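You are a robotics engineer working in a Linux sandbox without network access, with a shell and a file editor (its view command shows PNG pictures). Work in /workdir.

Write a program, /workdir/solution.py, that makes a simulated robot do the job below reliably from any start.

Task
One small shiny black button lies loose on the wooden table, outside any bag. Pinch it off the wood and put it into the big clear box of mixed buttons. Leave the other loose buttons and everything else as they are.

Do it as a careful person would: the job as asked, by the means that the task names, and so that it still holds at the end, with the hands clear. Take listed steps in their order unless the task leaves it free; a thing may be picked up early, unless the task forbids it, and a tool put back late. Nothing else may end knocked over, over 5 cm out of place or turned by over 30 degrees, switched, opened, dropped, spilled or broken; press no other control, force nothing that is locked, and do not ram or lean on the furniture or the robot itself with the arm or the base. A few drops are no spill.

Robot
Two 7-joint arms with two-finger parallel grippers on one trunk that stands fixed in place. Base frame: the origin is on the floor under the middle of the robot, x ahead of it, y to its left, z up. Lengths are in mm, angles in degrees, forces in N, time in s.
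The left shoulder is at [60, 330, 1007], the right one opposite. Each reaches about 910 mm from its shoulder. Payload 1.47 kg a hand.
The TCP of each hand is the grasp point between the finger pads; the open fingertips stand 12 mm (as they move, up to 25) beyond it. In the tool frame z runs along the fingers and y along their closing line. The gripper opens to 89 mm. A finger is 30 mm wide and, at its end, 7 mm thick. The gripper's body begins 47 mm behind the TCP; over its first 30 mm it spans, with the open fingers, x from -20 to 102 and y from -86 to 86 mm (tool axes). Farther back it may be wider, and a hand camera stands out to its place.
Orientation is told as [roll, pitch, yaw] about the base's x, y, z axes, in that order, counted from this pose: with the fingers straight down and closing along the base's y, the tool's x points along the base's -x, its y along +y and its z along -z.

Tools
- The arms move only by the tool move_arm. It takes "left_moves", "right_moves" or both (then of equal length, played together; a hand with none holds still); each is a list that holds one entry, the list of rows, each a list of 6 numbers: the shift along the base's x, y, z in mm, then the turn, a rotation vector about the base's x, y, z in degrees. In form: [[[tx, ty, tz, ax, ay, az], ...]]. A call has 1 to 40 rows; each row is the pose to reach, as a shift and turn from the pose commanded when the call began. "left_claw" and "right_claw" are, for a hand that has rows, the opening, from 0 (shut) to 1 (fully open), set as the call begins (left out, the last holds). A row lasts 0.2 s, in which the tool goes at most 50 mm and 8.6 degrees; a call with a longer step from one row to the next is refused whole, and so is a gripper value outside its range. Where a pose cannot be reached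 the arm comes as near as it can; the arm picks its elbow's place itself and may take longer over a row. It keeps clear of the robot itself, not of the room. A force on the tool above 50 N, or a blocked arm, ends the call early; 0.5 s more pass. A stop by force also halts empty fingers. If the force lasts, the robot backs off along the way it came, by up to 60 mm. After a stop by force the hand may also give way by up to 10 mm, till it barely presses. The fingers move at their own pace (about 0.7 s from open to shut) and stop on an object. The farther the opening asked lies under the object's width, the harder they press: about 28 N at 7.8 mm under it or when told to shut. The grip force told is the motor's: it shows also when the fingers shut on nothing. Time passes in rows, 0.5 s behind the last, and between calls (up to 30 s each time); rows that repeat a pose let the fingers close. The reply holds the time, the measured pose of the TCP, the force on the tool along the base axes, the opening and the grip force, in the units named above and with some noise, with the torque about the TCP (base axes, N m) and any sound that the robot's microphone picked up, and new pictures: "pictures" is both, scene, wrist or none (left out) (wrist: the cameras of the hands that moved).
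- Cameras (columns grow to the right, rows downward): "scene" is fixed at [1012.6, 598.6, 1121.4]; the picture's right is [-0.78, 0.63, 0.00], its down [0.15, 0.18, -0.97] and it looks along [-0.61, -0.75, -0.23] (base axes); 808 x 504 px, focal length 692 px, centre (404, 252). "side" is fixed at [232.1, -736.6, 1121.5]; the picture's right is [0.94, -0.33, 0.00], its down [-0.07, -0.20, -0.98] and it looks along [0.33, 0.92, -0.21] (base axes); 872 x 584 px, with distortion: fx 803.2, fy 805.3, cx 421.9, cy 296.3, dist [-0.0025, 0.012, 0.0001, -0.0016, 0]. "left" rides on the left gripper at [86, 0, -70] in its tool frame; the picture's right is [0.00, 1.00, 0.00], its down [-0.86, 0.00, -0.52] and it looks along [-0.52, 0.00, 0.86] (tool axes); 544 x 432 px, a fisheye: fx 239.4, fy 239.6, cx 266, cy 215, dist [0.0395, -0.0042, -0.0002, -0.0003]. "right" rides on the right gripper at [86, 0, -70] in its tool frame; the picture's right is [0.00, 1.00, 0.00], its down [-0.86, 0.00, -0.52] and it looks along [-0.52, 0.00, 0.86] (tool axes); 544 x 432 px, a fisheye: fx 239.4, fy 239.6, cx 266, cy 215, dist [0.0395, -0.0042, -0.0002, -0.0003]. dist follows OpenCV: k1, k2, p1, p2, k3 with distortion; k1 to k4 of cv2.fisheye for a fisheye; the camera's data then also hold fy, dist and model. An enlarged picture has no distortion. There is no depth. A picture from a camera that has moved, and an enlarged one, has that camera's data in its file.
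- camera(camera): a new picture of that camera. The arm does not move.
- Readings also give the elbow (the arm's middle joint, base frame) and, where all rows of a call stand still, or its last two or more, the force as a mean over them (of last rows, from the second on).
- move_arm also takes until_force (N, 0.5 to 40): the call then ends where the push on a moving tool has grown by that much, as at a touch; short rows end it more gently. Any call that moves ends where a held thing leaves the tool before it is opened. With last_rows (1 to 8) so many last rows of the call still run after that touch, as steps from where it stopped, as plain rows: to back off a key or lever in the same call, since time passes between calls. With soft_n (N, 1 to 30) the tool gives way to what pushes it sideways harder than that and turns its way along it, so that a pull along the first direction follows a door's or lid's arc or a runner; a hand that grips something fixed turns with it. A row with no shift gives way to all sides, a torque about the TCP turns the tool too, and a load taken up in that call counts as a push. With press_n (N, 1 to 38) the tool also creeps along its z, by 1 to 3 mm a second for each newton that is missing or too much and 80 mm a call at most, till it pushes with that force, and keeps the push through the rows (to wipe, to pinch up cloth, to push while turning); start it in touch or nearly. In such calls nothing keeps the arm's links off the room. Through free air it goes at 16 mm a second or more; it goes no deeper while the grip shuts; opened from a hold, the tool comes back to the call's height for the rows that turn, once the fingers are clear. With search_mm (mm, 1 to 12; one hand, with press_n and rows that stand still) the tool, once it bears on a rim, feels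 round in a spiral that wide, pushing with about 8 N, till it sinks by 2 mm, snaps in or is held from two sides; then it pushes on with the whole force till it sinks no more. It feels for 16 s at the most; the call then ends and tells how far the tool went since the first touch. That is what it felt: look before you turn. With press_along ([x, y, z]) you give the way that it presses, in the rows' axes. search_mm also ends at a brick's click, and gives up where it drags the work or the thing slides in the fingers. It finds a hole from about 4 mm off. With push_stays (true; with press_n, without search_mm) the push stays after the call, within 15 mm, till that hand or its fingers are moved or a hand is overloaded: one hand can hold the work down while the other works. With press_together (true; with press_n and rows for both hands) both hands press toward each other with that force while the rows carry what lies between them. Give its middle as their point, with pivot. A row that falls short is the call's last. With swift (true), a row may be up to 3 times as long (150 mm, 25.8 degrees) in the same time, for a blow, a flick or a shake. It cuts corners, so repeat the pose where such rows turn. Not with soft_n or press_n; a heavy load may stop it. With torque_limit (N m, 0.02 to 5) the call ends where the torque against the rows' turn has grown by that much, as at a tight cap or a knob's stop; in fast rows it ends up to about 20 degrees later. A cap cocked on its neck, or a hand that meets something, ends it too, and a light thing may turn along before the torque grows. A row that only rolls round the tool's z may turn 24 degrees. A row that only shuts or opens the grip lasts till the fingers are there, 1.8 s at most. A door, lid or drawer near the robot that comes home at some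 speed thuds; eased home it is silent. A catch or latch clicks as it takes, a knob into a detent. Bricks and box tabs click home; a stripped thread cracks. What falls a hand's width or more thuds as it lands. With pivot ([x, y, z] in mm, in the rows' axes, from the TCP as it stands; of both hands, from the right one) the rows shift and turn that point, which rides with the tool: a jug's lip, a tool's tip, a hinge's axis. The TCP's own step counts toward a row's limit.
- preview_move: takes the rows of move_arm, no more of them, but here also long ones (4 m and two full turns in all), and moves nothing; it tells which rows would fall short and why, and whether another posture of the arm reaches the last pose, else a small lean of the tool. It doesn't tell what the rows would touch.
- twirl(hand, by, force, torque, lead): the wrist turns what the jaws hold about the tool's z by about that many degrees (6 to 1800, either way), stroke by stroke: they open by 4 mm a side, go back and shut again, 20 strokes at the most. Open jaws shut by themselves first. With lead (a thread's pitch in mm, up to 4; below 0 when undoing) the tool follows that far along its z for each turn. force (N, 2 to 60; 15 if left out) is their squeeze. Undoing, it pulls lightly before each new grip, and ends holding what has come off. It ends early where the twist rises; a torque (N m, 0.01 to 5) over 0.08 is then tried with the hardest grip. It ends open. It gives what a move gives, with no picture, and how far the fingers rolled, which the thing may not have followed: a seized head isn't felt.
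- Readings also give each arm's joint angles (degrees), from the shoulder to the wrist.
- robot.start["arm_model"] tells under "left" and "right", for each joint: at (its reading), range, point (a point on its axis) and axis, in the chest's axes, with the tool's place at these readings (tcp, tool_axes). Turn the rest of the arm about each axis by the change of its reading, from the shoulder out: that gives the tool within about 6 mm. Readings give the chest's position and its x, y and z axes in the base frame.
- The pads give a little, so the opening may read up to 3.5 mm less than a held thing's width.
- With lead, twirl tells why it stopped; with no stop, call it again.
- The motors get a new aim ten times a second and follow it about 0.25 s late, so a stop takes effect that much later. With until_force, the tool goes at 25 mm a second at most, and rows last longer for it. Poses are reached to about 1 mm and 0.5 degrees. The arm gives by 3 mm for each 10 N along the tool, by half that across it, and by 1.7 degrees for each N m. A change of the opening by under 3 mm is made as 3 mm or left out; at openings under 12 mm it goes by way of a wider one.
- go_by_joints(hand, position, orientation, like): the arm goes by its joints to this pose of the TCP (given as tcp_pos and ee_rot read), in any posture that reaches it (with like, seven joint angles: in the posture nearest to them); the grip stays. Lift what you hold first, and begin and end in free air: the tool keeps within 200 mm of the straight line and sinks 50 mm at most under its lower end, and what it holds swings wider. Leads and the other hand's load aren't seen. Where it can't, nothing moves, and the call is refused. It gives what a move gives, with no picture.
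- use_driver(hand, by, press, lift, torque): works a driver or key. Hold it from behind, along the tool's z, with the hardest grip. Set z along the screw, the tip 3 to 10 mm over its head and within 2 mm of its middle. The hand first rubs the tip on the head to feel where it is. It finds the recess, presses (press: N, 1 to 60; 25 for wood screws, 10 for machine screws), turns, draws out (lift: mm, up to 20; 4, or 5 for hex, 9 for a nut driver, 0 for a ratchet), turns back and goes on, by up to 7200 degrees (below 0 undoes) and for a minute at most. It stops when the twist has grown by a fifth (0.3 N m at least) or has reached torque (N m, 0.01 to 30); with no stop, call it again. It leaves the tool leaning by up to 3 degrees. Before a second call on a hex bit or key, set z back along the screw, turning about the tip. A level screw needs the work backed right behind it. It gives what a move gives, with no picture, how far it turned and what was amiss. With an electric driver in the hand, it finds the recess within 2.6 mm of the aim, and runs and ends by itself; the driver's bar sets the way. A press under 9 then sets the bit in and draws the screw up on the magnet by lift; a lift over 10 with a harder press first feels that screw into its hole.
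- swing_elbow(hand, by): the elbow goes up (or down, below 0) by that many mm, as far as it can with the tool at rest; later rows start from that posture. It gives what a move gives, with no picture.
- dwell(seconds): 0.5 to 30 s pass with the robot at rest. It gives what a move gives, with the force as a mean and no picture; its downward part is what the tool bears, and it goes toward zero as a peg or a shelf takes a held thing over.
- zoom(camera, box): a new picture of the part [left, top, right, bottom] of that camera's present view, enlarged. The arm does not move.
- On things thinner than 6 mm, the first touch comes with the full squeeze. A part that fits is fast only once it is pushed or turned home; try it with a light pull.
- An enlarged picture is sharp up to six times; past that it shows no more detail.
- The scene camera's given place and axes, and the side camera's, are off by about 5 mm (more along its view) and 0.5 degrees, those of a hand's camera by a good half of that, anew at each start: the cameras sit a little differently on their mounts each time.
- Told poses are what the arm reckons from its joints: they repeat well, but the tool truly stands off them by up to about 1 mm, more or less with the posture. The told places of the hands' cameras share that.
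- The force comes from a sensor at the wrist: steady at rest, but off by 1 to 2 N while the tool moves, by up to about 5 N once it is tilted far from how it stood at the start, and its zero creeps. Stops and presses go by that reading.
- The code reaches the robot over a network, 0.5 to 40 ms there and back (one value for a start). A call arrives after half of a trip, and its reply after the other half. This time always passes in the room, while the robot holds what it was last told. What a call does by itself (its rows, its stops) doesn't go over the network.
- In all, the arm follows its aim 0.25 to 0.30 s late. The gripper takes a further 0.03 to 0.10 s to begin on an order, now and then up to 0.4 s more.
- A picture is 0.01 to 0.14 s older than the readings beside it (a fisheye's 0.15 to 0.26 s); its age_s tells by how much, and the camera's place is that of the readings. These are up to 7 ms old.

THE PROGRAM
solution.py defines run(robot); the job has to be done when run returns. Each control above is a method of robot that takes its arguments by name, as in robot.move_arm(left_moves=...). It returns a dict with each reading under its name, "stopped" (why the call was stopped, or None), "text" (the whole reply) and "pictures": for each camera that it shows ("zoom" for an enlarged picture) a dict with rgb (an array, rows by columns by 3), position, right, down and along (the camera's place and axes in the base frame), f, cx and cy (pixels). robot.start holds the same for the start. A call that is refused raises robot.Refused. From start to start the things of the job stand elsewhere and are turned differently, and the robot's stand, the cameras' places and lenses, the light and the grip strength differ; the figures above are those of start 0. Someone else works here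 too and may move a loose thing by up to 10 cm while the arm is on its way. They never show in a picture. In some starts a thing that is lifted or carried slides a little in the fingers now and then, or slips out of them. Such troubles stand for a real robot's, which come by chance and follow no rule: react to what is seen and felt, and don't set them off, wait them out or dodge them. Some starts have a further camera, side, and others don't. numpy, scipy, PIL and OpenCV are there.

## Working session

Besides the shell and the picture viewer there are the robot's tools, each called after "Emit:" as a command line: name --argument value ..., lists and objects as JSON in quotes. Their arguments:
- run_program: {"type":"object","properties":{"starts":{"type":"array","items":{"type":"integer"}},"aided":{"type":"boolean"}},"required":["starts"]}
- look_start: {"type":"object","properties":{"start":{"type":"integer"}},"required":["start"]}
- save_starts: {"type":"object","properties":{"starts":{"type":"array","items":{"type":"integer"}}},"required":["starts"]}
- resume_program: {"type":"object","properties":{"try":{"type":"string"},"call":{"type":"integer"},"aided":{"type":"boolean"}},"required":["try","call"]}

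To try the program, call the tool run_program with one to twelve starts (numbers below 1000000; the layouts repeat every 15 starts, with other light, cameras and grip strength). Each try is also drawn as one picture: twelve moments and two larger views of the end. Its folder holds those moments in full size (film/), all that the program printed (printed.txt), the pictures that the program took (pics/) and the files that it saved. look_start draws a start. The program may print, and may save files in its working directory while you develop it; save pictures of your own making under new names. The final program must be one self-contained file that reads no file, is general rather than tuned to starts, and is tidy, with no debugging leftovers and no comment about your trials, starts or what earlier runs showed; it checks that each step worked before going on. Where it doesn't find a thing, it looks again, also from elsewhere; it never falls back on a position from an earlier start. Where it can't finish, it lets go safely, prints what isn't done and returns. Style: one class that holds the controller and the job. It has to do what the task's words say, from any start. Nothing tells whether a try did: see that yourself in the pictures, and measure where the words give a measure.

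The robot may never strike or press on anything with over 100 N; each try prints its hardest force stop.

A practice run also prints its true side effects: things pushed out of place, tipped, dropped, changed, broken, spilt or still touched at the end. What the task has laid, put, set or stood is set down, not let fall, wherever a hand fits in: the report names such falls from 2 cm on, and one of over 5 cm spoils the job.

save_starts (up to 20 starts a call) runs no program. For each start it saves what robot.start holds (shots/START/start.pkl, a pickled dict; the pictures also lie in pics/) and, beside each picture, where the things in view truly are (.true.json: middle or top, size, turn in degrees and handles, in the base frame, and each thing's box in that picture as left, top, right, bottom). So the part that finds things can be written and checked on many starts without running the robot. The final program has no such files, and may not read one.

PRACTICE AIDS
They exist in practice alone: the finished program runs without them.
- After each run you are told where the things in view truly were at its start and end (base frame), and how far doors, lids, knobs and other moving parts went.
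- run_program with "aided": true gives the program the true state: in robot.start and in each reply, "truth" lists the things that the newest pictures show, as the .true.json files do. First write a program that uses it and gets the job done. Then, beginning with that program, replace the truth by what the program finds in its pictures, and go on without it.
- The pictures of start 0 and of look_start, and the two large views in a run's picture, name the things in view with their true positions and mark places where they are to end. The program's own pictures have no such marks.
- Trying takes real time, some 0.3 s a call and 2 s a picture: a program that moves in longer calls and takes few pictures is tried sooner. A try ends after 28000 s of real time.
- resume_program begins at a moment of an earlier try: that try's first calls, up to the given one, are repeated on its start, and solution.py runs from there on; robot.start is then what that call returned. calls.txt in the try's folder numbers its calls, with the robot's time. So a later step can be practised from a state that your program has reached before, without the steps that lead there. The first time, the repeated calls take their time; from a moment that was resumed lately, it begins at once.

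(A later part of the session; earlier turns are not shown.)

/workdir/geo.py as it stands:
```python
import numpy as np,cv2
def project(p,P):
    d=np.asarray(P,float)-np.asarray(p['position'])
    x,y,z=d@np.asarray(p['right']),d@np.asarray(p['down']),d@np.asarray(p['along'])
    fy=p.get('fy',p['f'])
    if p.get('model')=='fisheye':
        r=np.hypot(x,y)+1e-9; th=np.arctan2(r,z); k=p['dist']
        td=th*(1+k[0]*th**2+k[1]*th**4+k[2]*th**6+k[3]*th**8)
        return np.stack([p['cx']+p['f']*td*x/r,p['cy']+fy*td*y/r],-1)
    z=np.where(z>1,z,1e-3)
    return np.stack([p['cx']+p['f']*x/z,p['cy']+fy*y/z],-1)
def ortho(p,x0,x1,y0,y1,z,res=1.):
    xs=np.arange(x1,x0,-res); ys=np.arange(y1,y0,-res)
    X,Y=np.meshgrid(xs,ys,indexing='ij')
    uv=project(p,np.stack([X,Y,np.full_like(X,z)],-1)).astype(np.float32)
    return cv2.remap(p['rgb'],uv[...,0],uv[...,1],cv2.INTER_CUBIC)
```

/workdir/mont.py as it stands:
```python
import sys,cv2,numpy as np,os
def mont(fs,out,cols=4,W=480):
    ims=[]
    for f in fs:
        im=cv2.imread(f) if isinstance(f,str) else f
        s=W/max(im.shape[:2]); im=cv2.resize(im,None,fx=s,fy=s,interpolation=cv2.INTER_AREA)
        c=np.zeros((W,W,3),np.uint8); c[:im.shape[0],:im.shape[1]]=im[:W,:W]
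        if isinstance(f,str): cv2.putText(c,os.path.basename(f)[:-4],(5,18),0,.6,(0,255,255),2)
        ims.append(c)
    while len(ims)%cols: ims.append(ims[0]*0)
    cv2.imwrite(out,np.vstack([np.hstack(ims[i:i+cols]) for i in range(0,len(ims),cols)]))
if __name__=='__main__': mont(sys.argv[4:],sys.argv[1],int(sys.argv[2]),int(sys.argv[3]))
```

Emit:
run_program --starts '[7,9,10,12,13,14,19,21]' --aided true

```text
start 7: the program ran to its end; ended at 23 s after 23 calls; force stops 0; side effects: button black was dropped, not set down; small button was let fall 9 cm into its place; picture: runs/008_start7/film.png
truly, at the start (base frame, mm): small button middle [407.0, 206.0, 741.0], turned -171.0 degrees; button box middle [722.0, -71.0, 779.0], turned -44.0 degrees; baseball cap middle [578.0, 316.0, 768.0]; zip bag middle [581.0, 124.0, 740.0]
truly, at the end (base frame, mm): small button middle [542.0, 80.0, 741.0], turned -16.0 degrees; button box middle [722.0, -71.0, 779.0], turned -44.0 degrees; large button middle [608.0, 43.0, 742.0], turned 52.0 degrees; large button middle [625.0, 71.0, 742.0], turned 12.0 degrees; large button middle [652.0, 87.0, 742.0], turned -28.0 degrees; zip bag middle [581.0, 124.0, 740.0]; small button middle [692.0, 108.0, 741.0], turned 79.0 degrees; zip bag middle [720.0, 133.0, 741.0]; large button middle [778.0, 39.0, 742.0], turned 110.0 degrees; zip bag middle [776.0, 124.0, 743.0]; bag of large cream buttons middle [822.0, 83.0, 753.0], turned -45.0 degrees; zip bag middle [752.0, 191.0, 740.0]; zip bag middle [752.0, 209.0, 741.0]; bag of blue buttons middle [839.0, 117.0, 746.0], turned -45.0 degrees; bag of small yellow buttons middle [878.0, 38.0, 752.0], turned -45.0 degrees; baseball cap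 middle [578.0, 316.0, 768.0]
[403.3, 202.3, 765.6] 12.2 16.8
LOST [596.9, 25.3, 854.7]

start 9: the program ran to its end; ended at 34 s after 34 calls; force stops 0; side effects: button black does not stay where it was left; picture: runs/008_start9/film.png
truly, at the start (base frame, mm): small button middle [421.0, 159.0, 741.0], turned 60.0 degrees; button box middle [722.0, -70.0, 779.0], turned -44.0 degrees; baseball cap middle [577.0, 317.0, 768.0]; zip bag middle [581.0, 124.0, 740.0]
truly, at the end (base frame, mm): small button middle [665.0, -31.0, 792.0], turned 76.0 degrees; button box middle [722.0, -70.0, 779.0], turned -44.0 degrees; large button middle [608.0, 44.0, 742.0], turned 52.0 degrees; large button middle [625.0, 71.0, 742.0], turned 12.0 degrees; large button middle [652.0, 87.0, 742.0], turned -28.0 degrees; large button middle [778.0, 40.0, 742.0], turned 110.0 degrees; small button middle [692.0, 109.0, 741.0], turned 79.0 degrees; zip bag middle [581.0, 124.0, 740.0]; zip bag middle [720.0, 133.0, 741.0]; bag of large cream buttons middle [822.0, 84.0, 753.0], turned -45.0 degrees; zip bag middle [776.0, 124.0, 743.0]; bag of small yellow buttons middle [878.0, 39.0, 752.0], turned -45.0 degrees; bag of small yellow buttons middle [892.0, -20.0, 749.0], turned -45.0 degrees; bag of blue buttons middle [839.0, 117.0, 746.0], turned -45.0 degrees; bag of blue buttons middle [877.0, 69.0, 748.0], turned -45.0 degrees; zip bag middle [752.0, 191.0, 740.0]
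[417.2, 154.6, 764.9] 12.1 18.9

start 10: the program ran to its end; ended at 37 s after 34 calls; force stops 0; side effects: small button was let fall 4 cm into its place; picture: runs/008_start10/film.png
truly, at the start (base frame, mm): small button middle [428.0, 274.0, 741.0], turned 79.0 degrees; button box middle [722.0, 0.0, 779.0], turned -44.0 degrees; baseball cap middle [577.0, 387.0, 768.0]; zip bag middle [581.0, 195.0, 740.0]; large button middle [608.0, 114.0, 742.0], turned 52.0 degrees
truly, at the end (base frame, mm): small button middle [664.0, 22.0, 784.0], turned 91.0 degrees; button box middle [722.0, 0.0, 779.0], turned -44.0 degrees; large button middle [608.0, 114.0, 742.0], turned 52.0 degrees; large button middle [625.0, 142.0, 742.0], turned 12.0 degrees; large button middle [652.0, 158.0, 742.0], turned -28.0 degrees; large button middle [778.0, 110.0, 742.0], turned 110.0 degrees; small button middle [692.0, 179.0, 741.0], turned 79.0 degrees; zip bag middle [581.0, 195.0, 740.0]; zip bag middle [720.0, 204.0, 741.0]; bag of large cream buttons middle [822.0, 154.0, 753.0], turned -45.0 degrees; zip bag middle [776.0, 195.0, 743.0]; bag of small yellow buttons middle [878.0, 109.0, 752.0], turned -45.0 degrees; bag of small yellow buttons middle [892.0, 51.0, 749.0], turned -45.0 degrees; bag of blue buttons middle [839.0, 188.0, 746.0], turned -45.0 degrees; bag of blue buttons middle [877.0, 139.0, 748.0], turned -45.0 degrees; zip bag middle [752.0, 262.0, 740.0]
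[424.5, 270.5, 765.3] 12.0 16.2

start 12: the program ran to its end; ended at 37 s after 34 calls; force stops 0; side effects: none; picture: runs/008_start12/film.png
truly, at the start (base frame, mm): small button middle [538.0, 53.0, 741.0], turned -79.0 degrees; button box middle [722.0, -70.0, 779.0], turned -44.0 degrees; large button middle [608.0, 44.0, 742.0], turned 52.0 degrees; large button middle [625.0, 71.0, 742.0], turned 12.0 degrees; zip bag middle [581.0, 124.0, 740.0]
truly, at the end (base frame, mm): small button middle [654.0, -14.0, 790.0], turned 10.0 degrees; button box middle [722.0, -70.0, 779.0], turned -44.0 degrees; large button middle [608.0, 44.0, 742.0], turned 52.0 degrees; large button middle [625.0, 71.0, 742.0], turned 12.0 degrees; large button middle [652.0, 87.0, 742.0], turned -28.0 degrees; large button middle [778.0, 40.0, 742.0], turned 110.0 degrees; small button middle [692.0, 109.0, 741.0], turned 79.0 degrees; zip bag middle [581.0, 124.0, 740.0]; zip bag middle [720.0, 133.0, 741.0]; bag of large cream buttons middle [822.0, 84.0, 753.0], turned -45.0 degrees; zip bag middle [776.0, 124.0, 743.0]; bag of small yellow buttons middle [878.0, 39.0, 752.0], turned -45.0 degrees; bag of small yellow buttons middle [892.0, -20.0, 749.0], turned -45.0 degrees; bag of blue buttons middle [839.0, 117.0, 746.0], turned -45.0 degrees; bag of blue buttons middle [877.0, 69.0, 748.0], turned -45.0 degrees; zip bag middle [752.0, 191.0, 740.0]
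[534.4, 48.9, 765.6] 12.1 16.2

start 13: the program ran to its end; ended at 38 s after 34 calls; force stops 0; side effects: none; picture: runs/008_start13/film.png
truly, at the start (base frame, mm): small button middle [401.0, 169.0, 741.0], turned -130.0 degrees; button box middle [687.0, -106.0, 779.0], turned -44.0 degrees; baseball cap middle [542.0, 281.0, 768.0]; zip bag middle [546.0, 89.0, 740.0]; large button middle [590.0, 36.0, 742.0], turned 12.0 degrees; large button middle [573.0, 8.0, 742.0], turned 52.0 degrees; large button middle [616.0, 52.0, 742.0], turned -28.0 degrees; small button middle [656.0, 73.0, 741.0], turned 79.0 degrees; zip bag middle [685.0, 98.0, 741.0]; zip bag middle [716.0, 174.0, 741.0]; zip bag middle [716.0, 156.0, 740.0]; zip bag middle [748.0, 200.0, 742.0]
truly, at the end (base frame, mm): small button middle [629.0, -64.0, 792.0], turned -152.0 degrees; button box middle [687.0, -106.0, 779.0], turned -44.0 degrees; large button middle [573.0, 8.0, 742.0], turned 52.0 degrees; large button middle [590.0, 36.0, 742.0], turned 12.0 degrees; large button middle [616.0, 52.0, 742.0], turned -28.0 degrees; large button middle [743.0, 4.0, 742.0], turned 110.0 degrees; small button middle [656.0, 73.0, 741.0], turned 79.0 degrees; zip bag middle [546.0, 89.0, 740.0]; zip bag middle [685.0, 98.0, 741.0]; bag of large cream buttons middle [787.0, 48.0, 753.0], turned -45.0 degrees; zip bag middle [741.0, 89.0, 743.0]; bag of small yellow buttons middle [843.0, 3.0, 752.0], turned -45.0 degrees; bag of small yellow buttons middle [857.0, -56.0, 749.0], turned -45.0 degrees; bag of blue buttons middle [804.0, 82.0, 746.0], turned -45.0 degrees; bag of blue buttons middle [841.0, 33.0, 748.0], turned -45.0 degrees; zip bag middle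 [716.0, 156.0, 740.0]
[397.6, 165.2, 765.3] 12.0 19.1

start 14: the program ran to its end; ended at 39 s after 34 calls; force stops 0; side effects: none; picture: runs/008_start14/film.png
truly, at the start (base frame, mm): small button middle [421.0, 186.0, 741.0], turned -65.0 degrees; button box middle [722.0, -70.0, 779.0], turned -44.0 degrees; baseball cap middle [577.0, 317.0, 768.0]; zip bag middle [581.0, 124.0, 740.0]; large button middle [608.0, 44.0, 742.0], turned 52.0 degrees; large button middle [625.0, 71.0, 742.0], turned 12.0 degrees
truly, at the end (base frame, mm): small button middle [673.0, -31.0, 791.0], turned -112.0 degrees; button box middle [722.0, -70.0, 779.0], turned -44.0 degrees; large button middle [608.0, 44.0, 742.0], turned 52.0 degrees; large button middle [625.0, 71.0, 742.0], turned 12.0 degrees; large button middle [652.0, 87.0, 742.0], turned -28.0 degrees; large button middle [778.0, 40.0, 742.0], turned 110.0 degrees; small button middle [692.0, 109.0, 741.0], turned 79.0 degrees; zip bag middle [581.0, 124.0, 740.0]; zip bag middle [720.0, 133.0, 741.0]; bag of large cream buttons middle [822.0, 84.0, 753.0], turned -45.0 degrees; zip bag middle [776.0, 124.0, 743.0]; bag of small yellow buttons middle [878.0, 39.0, 752.0], turned -45.0 degrees; bag of small yellow buttons middle [892.0, -20.0, 749.0], turned -45.0 degrees; bag of blue buttons middle [839.0, 117.0, 746.0], turned -45.0 degrees; bag of blue buttons middle [877.0, 69.0, 748.0], turned -45.0 degrees; zip bag middle [752.0, 191.0, 740.0]
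[417.8, 182.2, 764.9] 12.2 16.9

start 19: the program ran to its end; ended at 21 s after 23 calls; force stops 0; side effects: button black was dropped, not set down; small button was let fall 7 cm into its place; picture: runs/008_start19/film.png
truly, at the start (base frame, mm): small button middle [474.0, 209.0, 741.0], turned -42.0 degrees; button box middle [722.0, -70.0, 779.0], turned -44.0 degrees; baseball cap middle [577.0, 317.0, 768.0]; zip bag middle [581.0, 124.0, 740.0]; large button middle [625.0, 71.0, 742.0], turned 12.0 degrees; large button middle [608.0, 44.0, 742.0], turned 52.0 degrees; large button middle [652.0, 87.0, 742.0], turned -28.0 degrees; small button middle [692.0, 109.0, 741.0], turned 79.0 degrees; zip bag middle [720.0, 133.0, 741.0]
truly, at the end (base frame, mm): small button middle [549.0, 146.0, 742.0], turned -29.0 degrees; button box middle [722.0, -70.0, 779.0], turned -44.0 degrees; zip bag middle [582.0, 124.0, 740.0]; large button middle [625.0, 71.0, 742.0], turned 12.0 degrees; large button middle [608.0, 44.0, 742.0], turned 52.0 degrees; large button middle [652.0, 87.0, 742.0], turned -28.0 degrees; baseball cap middle [577.0, 317.0, 768.0]; small button middle [692.0, 109.0, 741.0], turned 79.0 degrees; zip bag middle [720.0, 133.0, 741.0]; zip bag middle [752.0, 191.0, 740.0]; zip bag middle [752.0, 209.0, 741.0]; zip bag middle [776.0, 124.0, 743.0]; large button middle [778.0, 40.0, 742.0], turned 110.0 degrees; zip bag middle [783.0, 235.0, 742.0]; bag of large cream buttons middle [822.0, 84.0, 753.0], turned -45.0 degrees; bag of blue buttons middle [839.0, 117.0, 746.0], turned -45.0 degrees
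[470.4, 204.8, 765.1] 12.0 16.3
LOST [523.9, 137.9, 853.1]

start 21: the program ran to its end; ended at 43 s after 34 calls; force stops 0; side effects: none; picture: runs/008_start21/film.png
truly, at the start (base frame, mm): small button middle [641.0, 251.0, 741.0], turned 159.0 degrees; button box middle [687.0, -35.0, 779.0], turned -44.0 degrees; baseball cap middle [542.0, 352.0, 768.0]; zip bag middle [546.0, 160.0, 740.0]; large button middle [590.0, 107.0, 742.0], turned 12.0 degrees; large button middle [573.0, 79.0, 742.0], turned 52.0 degrees; large button middle [616.0, 122.0, 742.0], turned -28.0 degrees
truly, at the end (base frame, mm): small button middle [626.0, 7.0, 792.0], turned 156.0 degrees; button box middle [687.0, -35.0, 779.0], turned -44.0 degrees; large button middle [573.0, 79.0, 742.0], turned 52.0 degrees; large button middle [590.0, 107.0, 742.0], turned 12.0 degrees; large button middle [616.0, 122.0, 742.0], turned -28.0 degrees; large button middle [743.0, 75.0, 742.0], turned 110.0 degrees; small button middle [656.0, 144.0, 741.0], turned 79.0 degrees; zip bag middle [546.0, 160.0, 740.0]; zip bag middle [685.0, 169.0, 741.0]; bag of large cream buttons middle [787.0, 119.0, 753.0], turned -45.0 degrees; zip bag middle [741.0, 159.0, 743.0]; bag of small yellow buttons middle [843.0, 74.0, 752.0], turned -45.0 degrees; bag of small yellow buttons middle [857.0, 15.0, 749.0], turned -45.0 degrees; bag of blue buttons middle [804.0, 152.0, 746.0], turned -45.0 degrees; bag of blue buttons middle [841.0, 104.0, 748.0], turned -45.0 degrees; zip bag middle [716.0, 227.0, 740.0]
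[636.6, 246.4, 765.5] 12.1 4.5
```

```bash
cd /workdir; for s in 9 10 12 13 14 21; do grep -E 'boxtouch|close' runs/008_start$s/log.txt | sed 's/stopped in row \([0-9]*\).*got/STOP\1/; s/; the commanded pose is now the measured one//' | cut -c1-170; done; python3 - <<'E'
import pickle,cv2
from mont import mont
ims=[]
for s in [9,13,14]:
    L=pickle.load(open(f'runs/008_start{s}/log.pkl','rb'))
    ims+= [o['pictures']['zoom']['rgb'][:,:,::-1] for t,n,k,o in L if t in('overz','afterz') and n=='zoom']
    print(s,[[(q['centre'],q['tilt']) for q in o['truth'] if q['name']=='small button' and q['centre'][2]>750] for t,n,k,o in L if t=='afterz'])
mont(ims,'v/m.png',4,400)
E
```

```text
22 close move_arm 17.8 None [417.2, 154.6, 764.9] [0.1, -0.2, 44.6] [-0.9, 0.7, 4.0] 12.1 18.9
26 boxtouch move_arm 25.0 STOP17 [661.7, -32.2, 811.3] [-0.2, 0.0, 44.8] [0.2, 0.5, 1.8] 12.1 18.8
22 close move_arm 20.3 None [424.5, 270.5, 765.3] [0.0, -0.1, 44.8] [-0.5, 0.3, 3.0] 12.0 16.2
26 boxtouch move_arm 27.6 STOP18 [662.3, 36.3, 810.0] [0.0, -0.1, 44.8] [-0.4, 0.3, 1.0] 12.0 16.7
22 close move_arm 21.2 None [534.4, 48.9, 765.6] [-0.1, 0.0, 45.1] [-0.1, -0.3, 2.9] 12.1 16.2
26 boxtouch move_arm 27.5 STOP16 [661.4, -33.0, 813.7] [-0.1, -0.1, 45.1] [0.3, 0.1, 1.5] 12.1 17.0
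22 close move_arm 19.4 None [397.6, 165.2, 765.3] [-0.1, -0.2, 45.0] [0.2, -0.1, 0.3] 12.0 19.1
26 boxtouch move_arm 27.8 STOP18 [626.7, -68.2, 809.4] [0.0, 0.1, 45.4] [-0.1, 0.1, 1.0] 12.0 19.1
22 close move_arm 21.7 None [417.8, 182.2, 764.9] [0.0, -0.1, 44.9] [-0.9, 0.6, 3.6] 12.2 16.9
26 boxtouch move_arm 29.3 STOP18 [661.4, -31.1, 809.5] [-0.2, -0.1, 44.9] [0.3, -0.2, 1.3] 12.2 17.6
22 close move_arm 24.4 None [636.6, 246.4, 765.5] [0.0, -0.1, 44.8] [-0.7, 0.1, 3.4] 12.1 4.5
26 boxtouch move_arm 32.0 STOP17 [627.1, 3.3, 812.7] [0.1, 0.1, 45.2] [0.1, 0.0, 1.7] 12.1 3.7
9 [[([667.0, -30.0, 792.0], 19)], [([665.0, -31.0, 792.0], 23)], [([665.0, -31.0, 792.0], 25)]]
13 [[([630.0, -64.0, 793.0], 33)], [([629.0, -64.0, 792.0], 29)], [([629.0, -64.0, 792.0], 29)]]
14 [[([675.0, -28.0, 790.0], 97)], [([675.0, -32.0, 792.0], 98)], [([675.0, -31.0, 792.0], 92)]]
```

View /workdir/v/m.png

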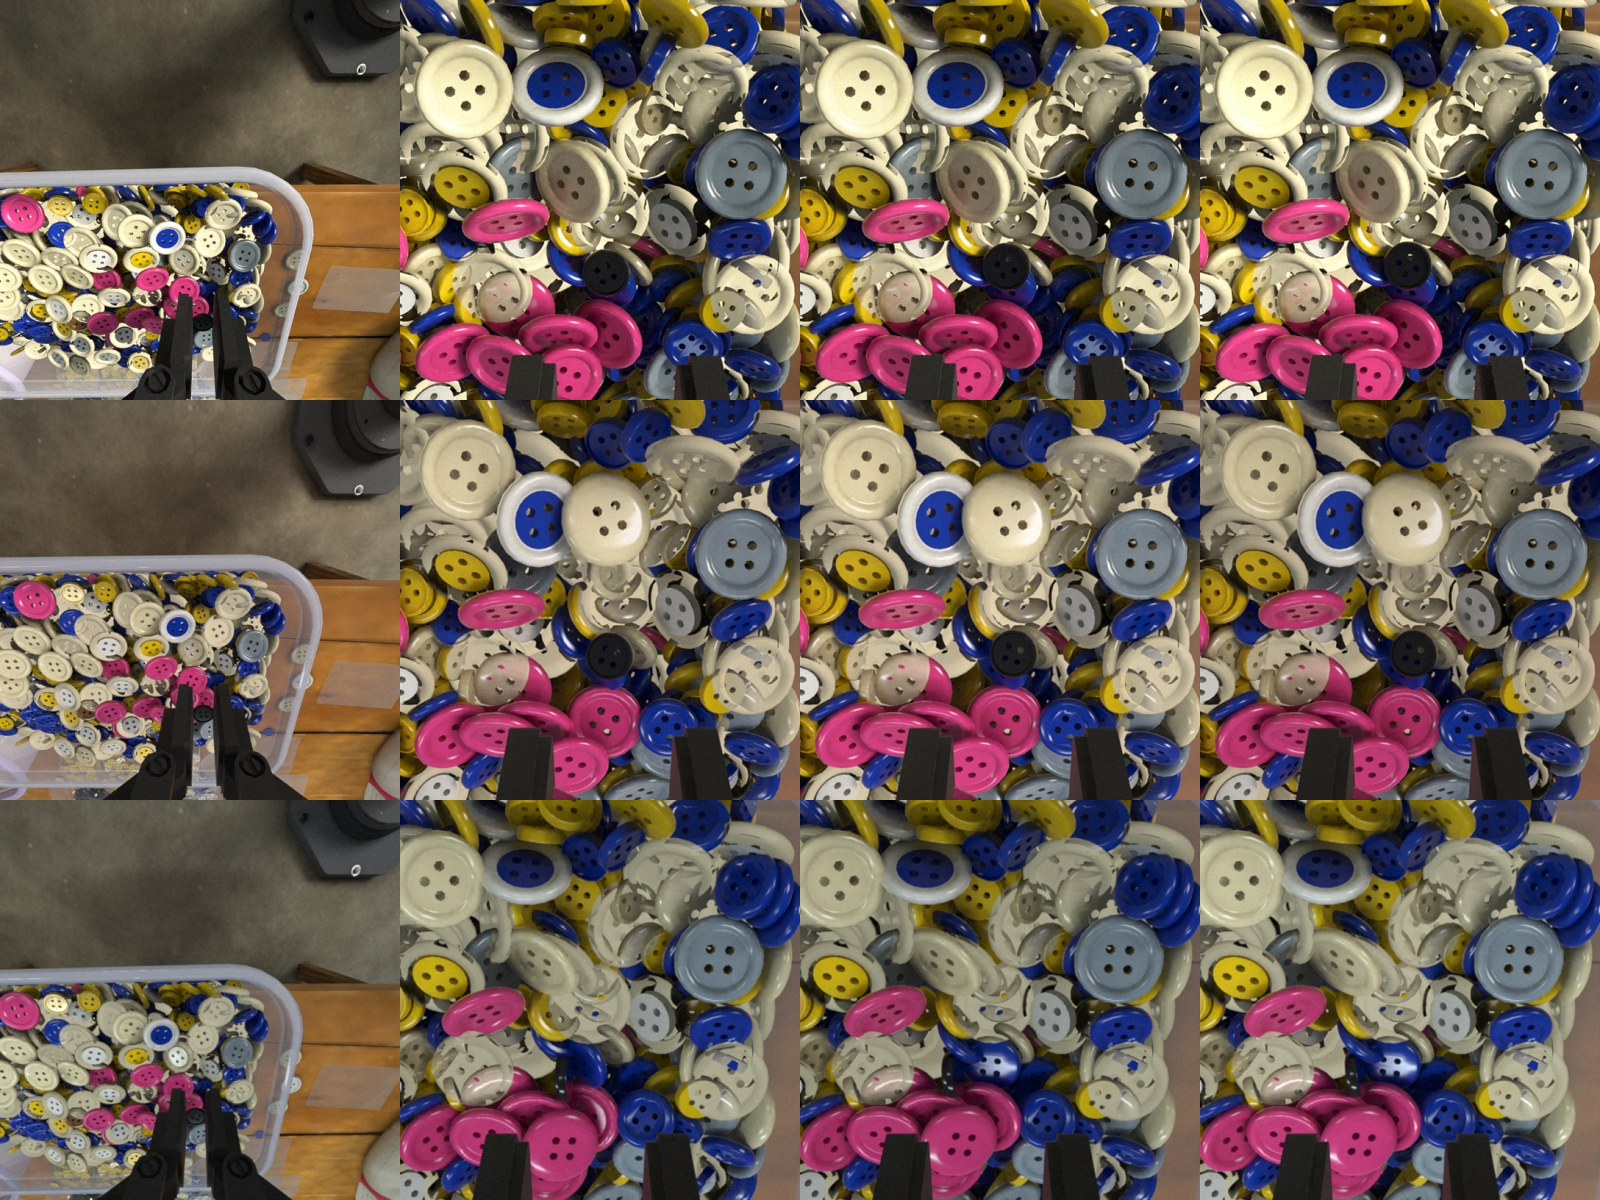

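```bash
cd /workdir; python3 - <<'E'
import pickle,cv2,numpy as np
from mont import mont
from geo import project
ims=[]
for s in [7,9,12,14,19]:
    L=pickle.load(open(f'runs/008_start{s}/log.pkl','rb'))
    box=np.array([t for t in L[0][3]['truth'] if t['name']=='button box'][0]['centre'])
    p=[o['pictures']['zoom'] for t,n,k,o in L if t=='tile' and k['c'][0]==620 and k['c'][1]==0][0]
    if s==7: print(p['rgb'].shape,p['f'])
    p=[o['pictures']['left'] for t,n,k,o in L if t=='B'][0]
    a=np.radians(-44); U,V=np.meshgrid(np.arange(-150,150,.5),np.arange(100,-100,-.5))
    P=np.stack([box[0]+U*np.cos(a)-V*np.sin(a),box[1]+U*np.sin(a)+V*np.cos(a),U*0+795],-1)
    uv=project(p,P).astype(np.float32); ims.append(cv2.remap(p['rgb'],uv[...,0],uv[...,1],cv2.INTER_CUBIC)[:,:,::-1])
ims.append(np.clip(np.std([i/i.mean()*110 for i in ims],0)*4,0,255).astype(np.uint8))
L=pickle.load(open(f'runs/008_start10/log.pkl','rb'))
print([[(q['centre'],q['tilt']) for q in o['truth'] if q['name']=='small button' and q['centre'][2]>750] for t,n,k,o in L if t in('afterz','after')])
top=np.vstack([np.hstack(ims[:3]),np.hstack(ims[3:])])
z=[o['pictures']['left']['rgb'][:,:,::-1] for t,n,k,o in L if t in('A','B','top')]
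z=np.hstack(z); z=np.pad(z,((0,0),(0,1800-z.shape[1]),(0,0)))
cv2.imwrite('v/m.png',np.vstack([top,z]))
E
tail -12 runs/008_start10/log.txt | grep -v 'None None None'| cut -c1-150
```

```text
(544, 544, 3) 706.1
[[([664.0, 22.0, 785.0], 49)], [([664.0, 22.0, 785.0], 49)], [([664.0, 22.0, 784.0], 46)], [([664.0, 22.0, 784.0], 35)]]
24 carry move_arm 23.4 None [662.1, 37.0, 856.0] [0.1, -0.1, 44.8] [0.1, 0.0, 0.1] 12.0 16.6
26 boxtouch move_arm 27.6 stopped in row 18 (left hand): the force on the tool changed by as much as was asked; the commanded pose now lies on the row
27 open move_arm 28.9 None [661.4, 36.9, 810.0] [0.0, -0.1, 44.8] [-0.2, 0.2, 1.0] 19.6 0.1
28  move_arm 29.9 None [661.4, 37.8, 873.8] [0.1, 0.3, 45.2] [0.0, 0.2, -0.8] 19.6 0.2
29 after move_arm 30.6 None [661.8, 37.4, 874.4] [0.0, 0.3, 45.2] [-0.2, 0.1, -0.1] 19.6 0.2
31  dwell 32.7 None [661.8, 37.3, 874.4] [0.0, 0.3, 45.2] [-0.2, 0.1, -0.2] 19.6 0.1
33  dwell 34.7 None [661.8, 37.3, 874.3] [0.0, 0.3, 45.2] [-0.2, 0.3, -0.2] 19.6 0.0
35  dwell 36.7 None [661.8, 37.3, 874.3] [0.0, 0.3, 45.2] [-0.2, 0.2, -0.2] 19.6 0.0
```

View /workdir/v/m.png

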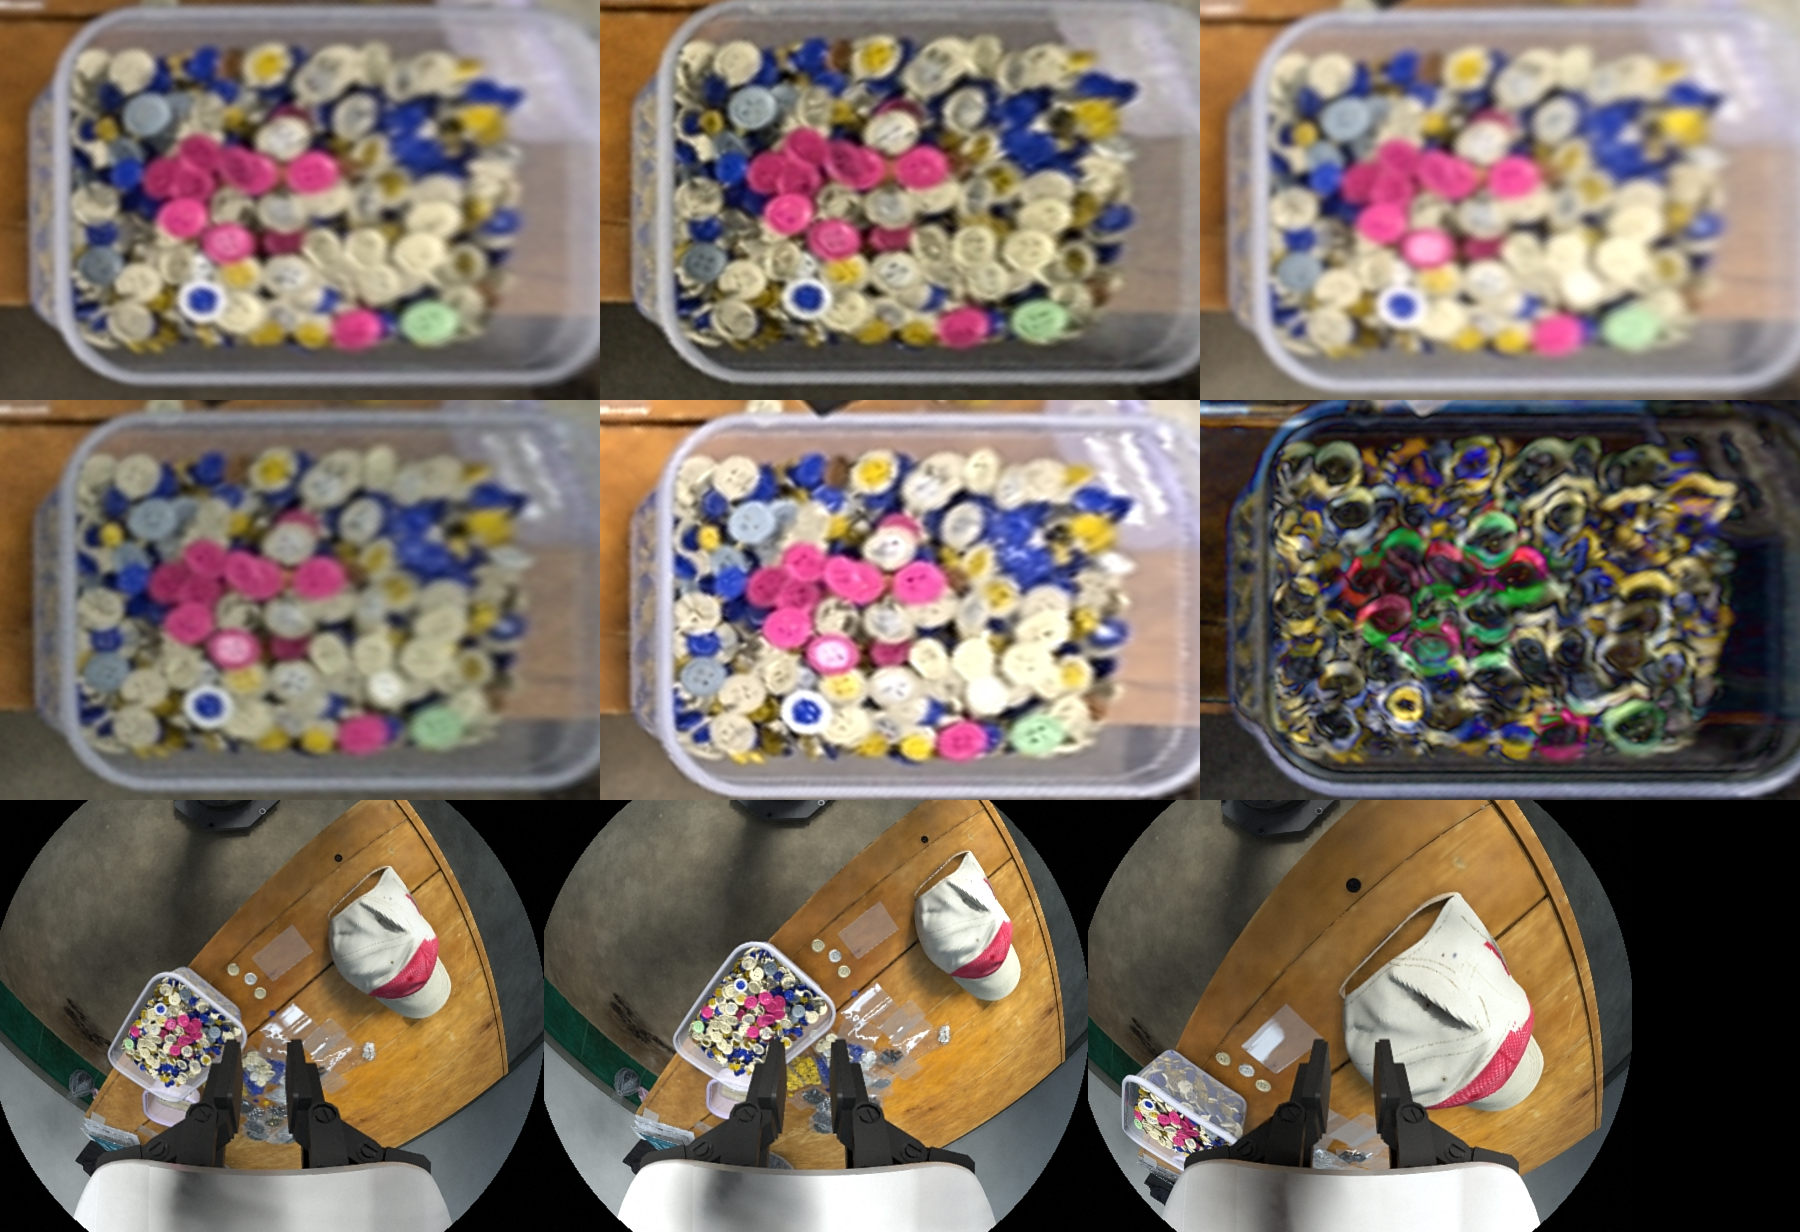

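```bash
cd /workdir; cat > vis.py <<'E'
import cv2
import numpy as np
from scipy import ndimage

BUTTON_WIDTH = 12.0
HEAP_SIZE = (220.0, 145.0)
CAMERA_MOUNT = np.array([86.0, 0.0, -70.0])
TIP = 25.0


def turn(yaw):
    c, s = np.cos(np.radians(yaw)), np.sin(np.radians(yaw))
    return np.array([[c, -s], [s, c]])


def project(picture, points):
    """Pixel columns and rows of base-frame points, and their angle off the camera's axis."""
    axes = np.array([picture["right"], picture["down"], picture["along"]])
    x, y, z = np.moveaxis((points - picture["position"]) @ axes.T, -1, 0)
    radius = np.hypot(x, y) + 1e-9
    angle = np.arctan2(radius, z)
    if picture.get("model") == "fisheye":
        reach = angle * np.polyval([*picture["dist"][::-1], 1.0], angle ** 2)
    else:
        reach = radius / np.maximum(z, 1e-3)
    return (picture["cx"] + picture["f"] * reach * x / radius,
            picture["cy"] + picture.get("fy", picture["f"]) * reach * y / radius, np.degrees(angle))


def behind_hand(picture, points):
    """Which points the hand hides from its own camera."""
    x, y, z = np.moveaxis((points - picture["position"]) @ picture["tool"], -1, 0)
    scale = (CAMERA_MOUNT[0] - 15.0) / np.maximum(-x, 1e-6)
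    across, depth = np.abs(y * scale), CAMERA_MOUNT[2] + z * scale
    fingers = across < np.interp(depth, [-30, -15, 5, TIP], [75, 45, 36, 25])
    return (depth < -30) | (fingers & (depth < TIP + 5))


def top_view(picture, grid, z):
    """The picture laid onto a level grid of [x, y] points at height z, and where it is valid."""
    points = np.dstack([grid, np.full(grid.shape[:2], z)])
    u, v, angle = project(picture, points)
    rows, columns = picture["rgb"].shape[:2]
    seen = (u > 0) & (u < columns - 1) & (v > 0) & (v < rows - 1) & (angle < 61)
    image = cv2.remap(picture["rgb"], u.astype(np.float32), v.astype(np.float32), cv2.INTER_LINEAR)
    return image.astype(np.float32), seen & ~behind_hand(picture, points)


def square_grid(centre, half, step):
    ticks = np.arange(-half, half + step / 2, step)
    return np.dstack(np.meshgrid(centre[0] + ticks, centre[1] + ticks, indexing="ij"))


def blur(image, sigma):
    return cv2.GaussianBlur(image.astype(np.float32), (0, 0), sigma)


def disc(diameter):
    size = int(round(diameter)) | 1
    return cv2.getStructuringElement(cv2.MORPH_ELLIPSE, (size, size))


def opened(mask, diameter):
    return cv2.morphologyEx(mask.astype(np.uint8), cv2.MORPH_OPEN, disc(diameter)) > 0


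def closed(mask, diameter):
    return cv2.morphologyEx(mask.astype(np.uint8), cv2.MORPH_CLOSE, disc(diameter)) > 0


def warmth(image):
    """Red against blue, whatever the brightness: high on wood, near 0 on grey, below 0 on blue."""
    return (image[..., 0] - image[..., 2]) / (image[..., 0] + image[..., 2] + 12.0)


def woody(image, least):
    red, green, blue = np.moveaxis(image, -1, 0)
    hue = (green - blue) / np.maximum(red - blue, 1.0)
    return (warmth(image) > least) & (hue > 0.25) & (hue < 0.85)


def detail(image):
    grey = np.log(image.sum(axis=-1) + 30.0)
    return blur(grey, 0.7) - blur(grey, 4.0)
E
cat > data.py <<'E'
import pickle,glob,numpy as np
from scipy.spatial.transform import Rotation as Rot
R0=np.diag([-1.,1,-1])
def load(path):
    L=pickle.load(open(path+'/log.pkl','rb')); out={}; last=None
    for t,n,k,o in L:
        if 'left_tcp_pos' in o: last=o
        for c,p in o.get('pictures',{}).items():
            if c in('left','zoom'):
                p['tool']=Rot.from_euler('xyz',last['left_ee_rot'],degrees=True).as_matrix()@R0; p['tcp']=np.array(last['left_tcp_pos']); p['k']=k; p['width']=last['left_gripper_width']
                out.setdefault(t+('_z' if c=='zoom' and not t.endswith('z') and t!='tile' else ''),[]).append(p)
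    T=L[0][3]['truth']; out['b']=np.array(T[0]['centre']); out['box']=np.array([t for t in T if t['name']=='button box'][0]['centre'])
    return out
RUNS=sorted(glob.glob('runs/008_*'))
E
cat > t2.py <<'E'
from vis import *; from data import *; from mont import mont
ims=[]
for r in RUNS:
    d=load(r); g=square_grid((600,150),450,3)
    im,ok=top_view(d['A'][0],g,740); w=warmth(blur(im,.7))
    a=(im*(0.4+0.6*ok[...,None])).astype(np.uint8)[::-1,::-1,::-1]
    b=cv2.applyColorMap(np.clip((w+.1)/.8*255,0,255).astype(np.uint8),cv2.COLORMAP_TURBO)[::-1,::-1]
    ims+=[a,b]
    print(r,np.percentile(w[ok&woody(im,.3)],[10,50,90]).round(2))
mont(ims,'v/m.png',4,400)
E
python3 t2.py
```

```text
runs/008_start10 [0.38 0.45 0.55]
runs/008_start12 [0.37 0.44 0.5 ]
runs/008_start13 [0.38 0.46 0.53]
runs/008_start14 [0.37 0.44 0.5 ]
runs/008_start19 [0.36 0.43 0.49]
runs/008_start21 [0.38 0.46 0.54]
runs/008_start7 [0.39 0.46 0.53]
runs/008_start9 [0.39 0.49 0.57]
```

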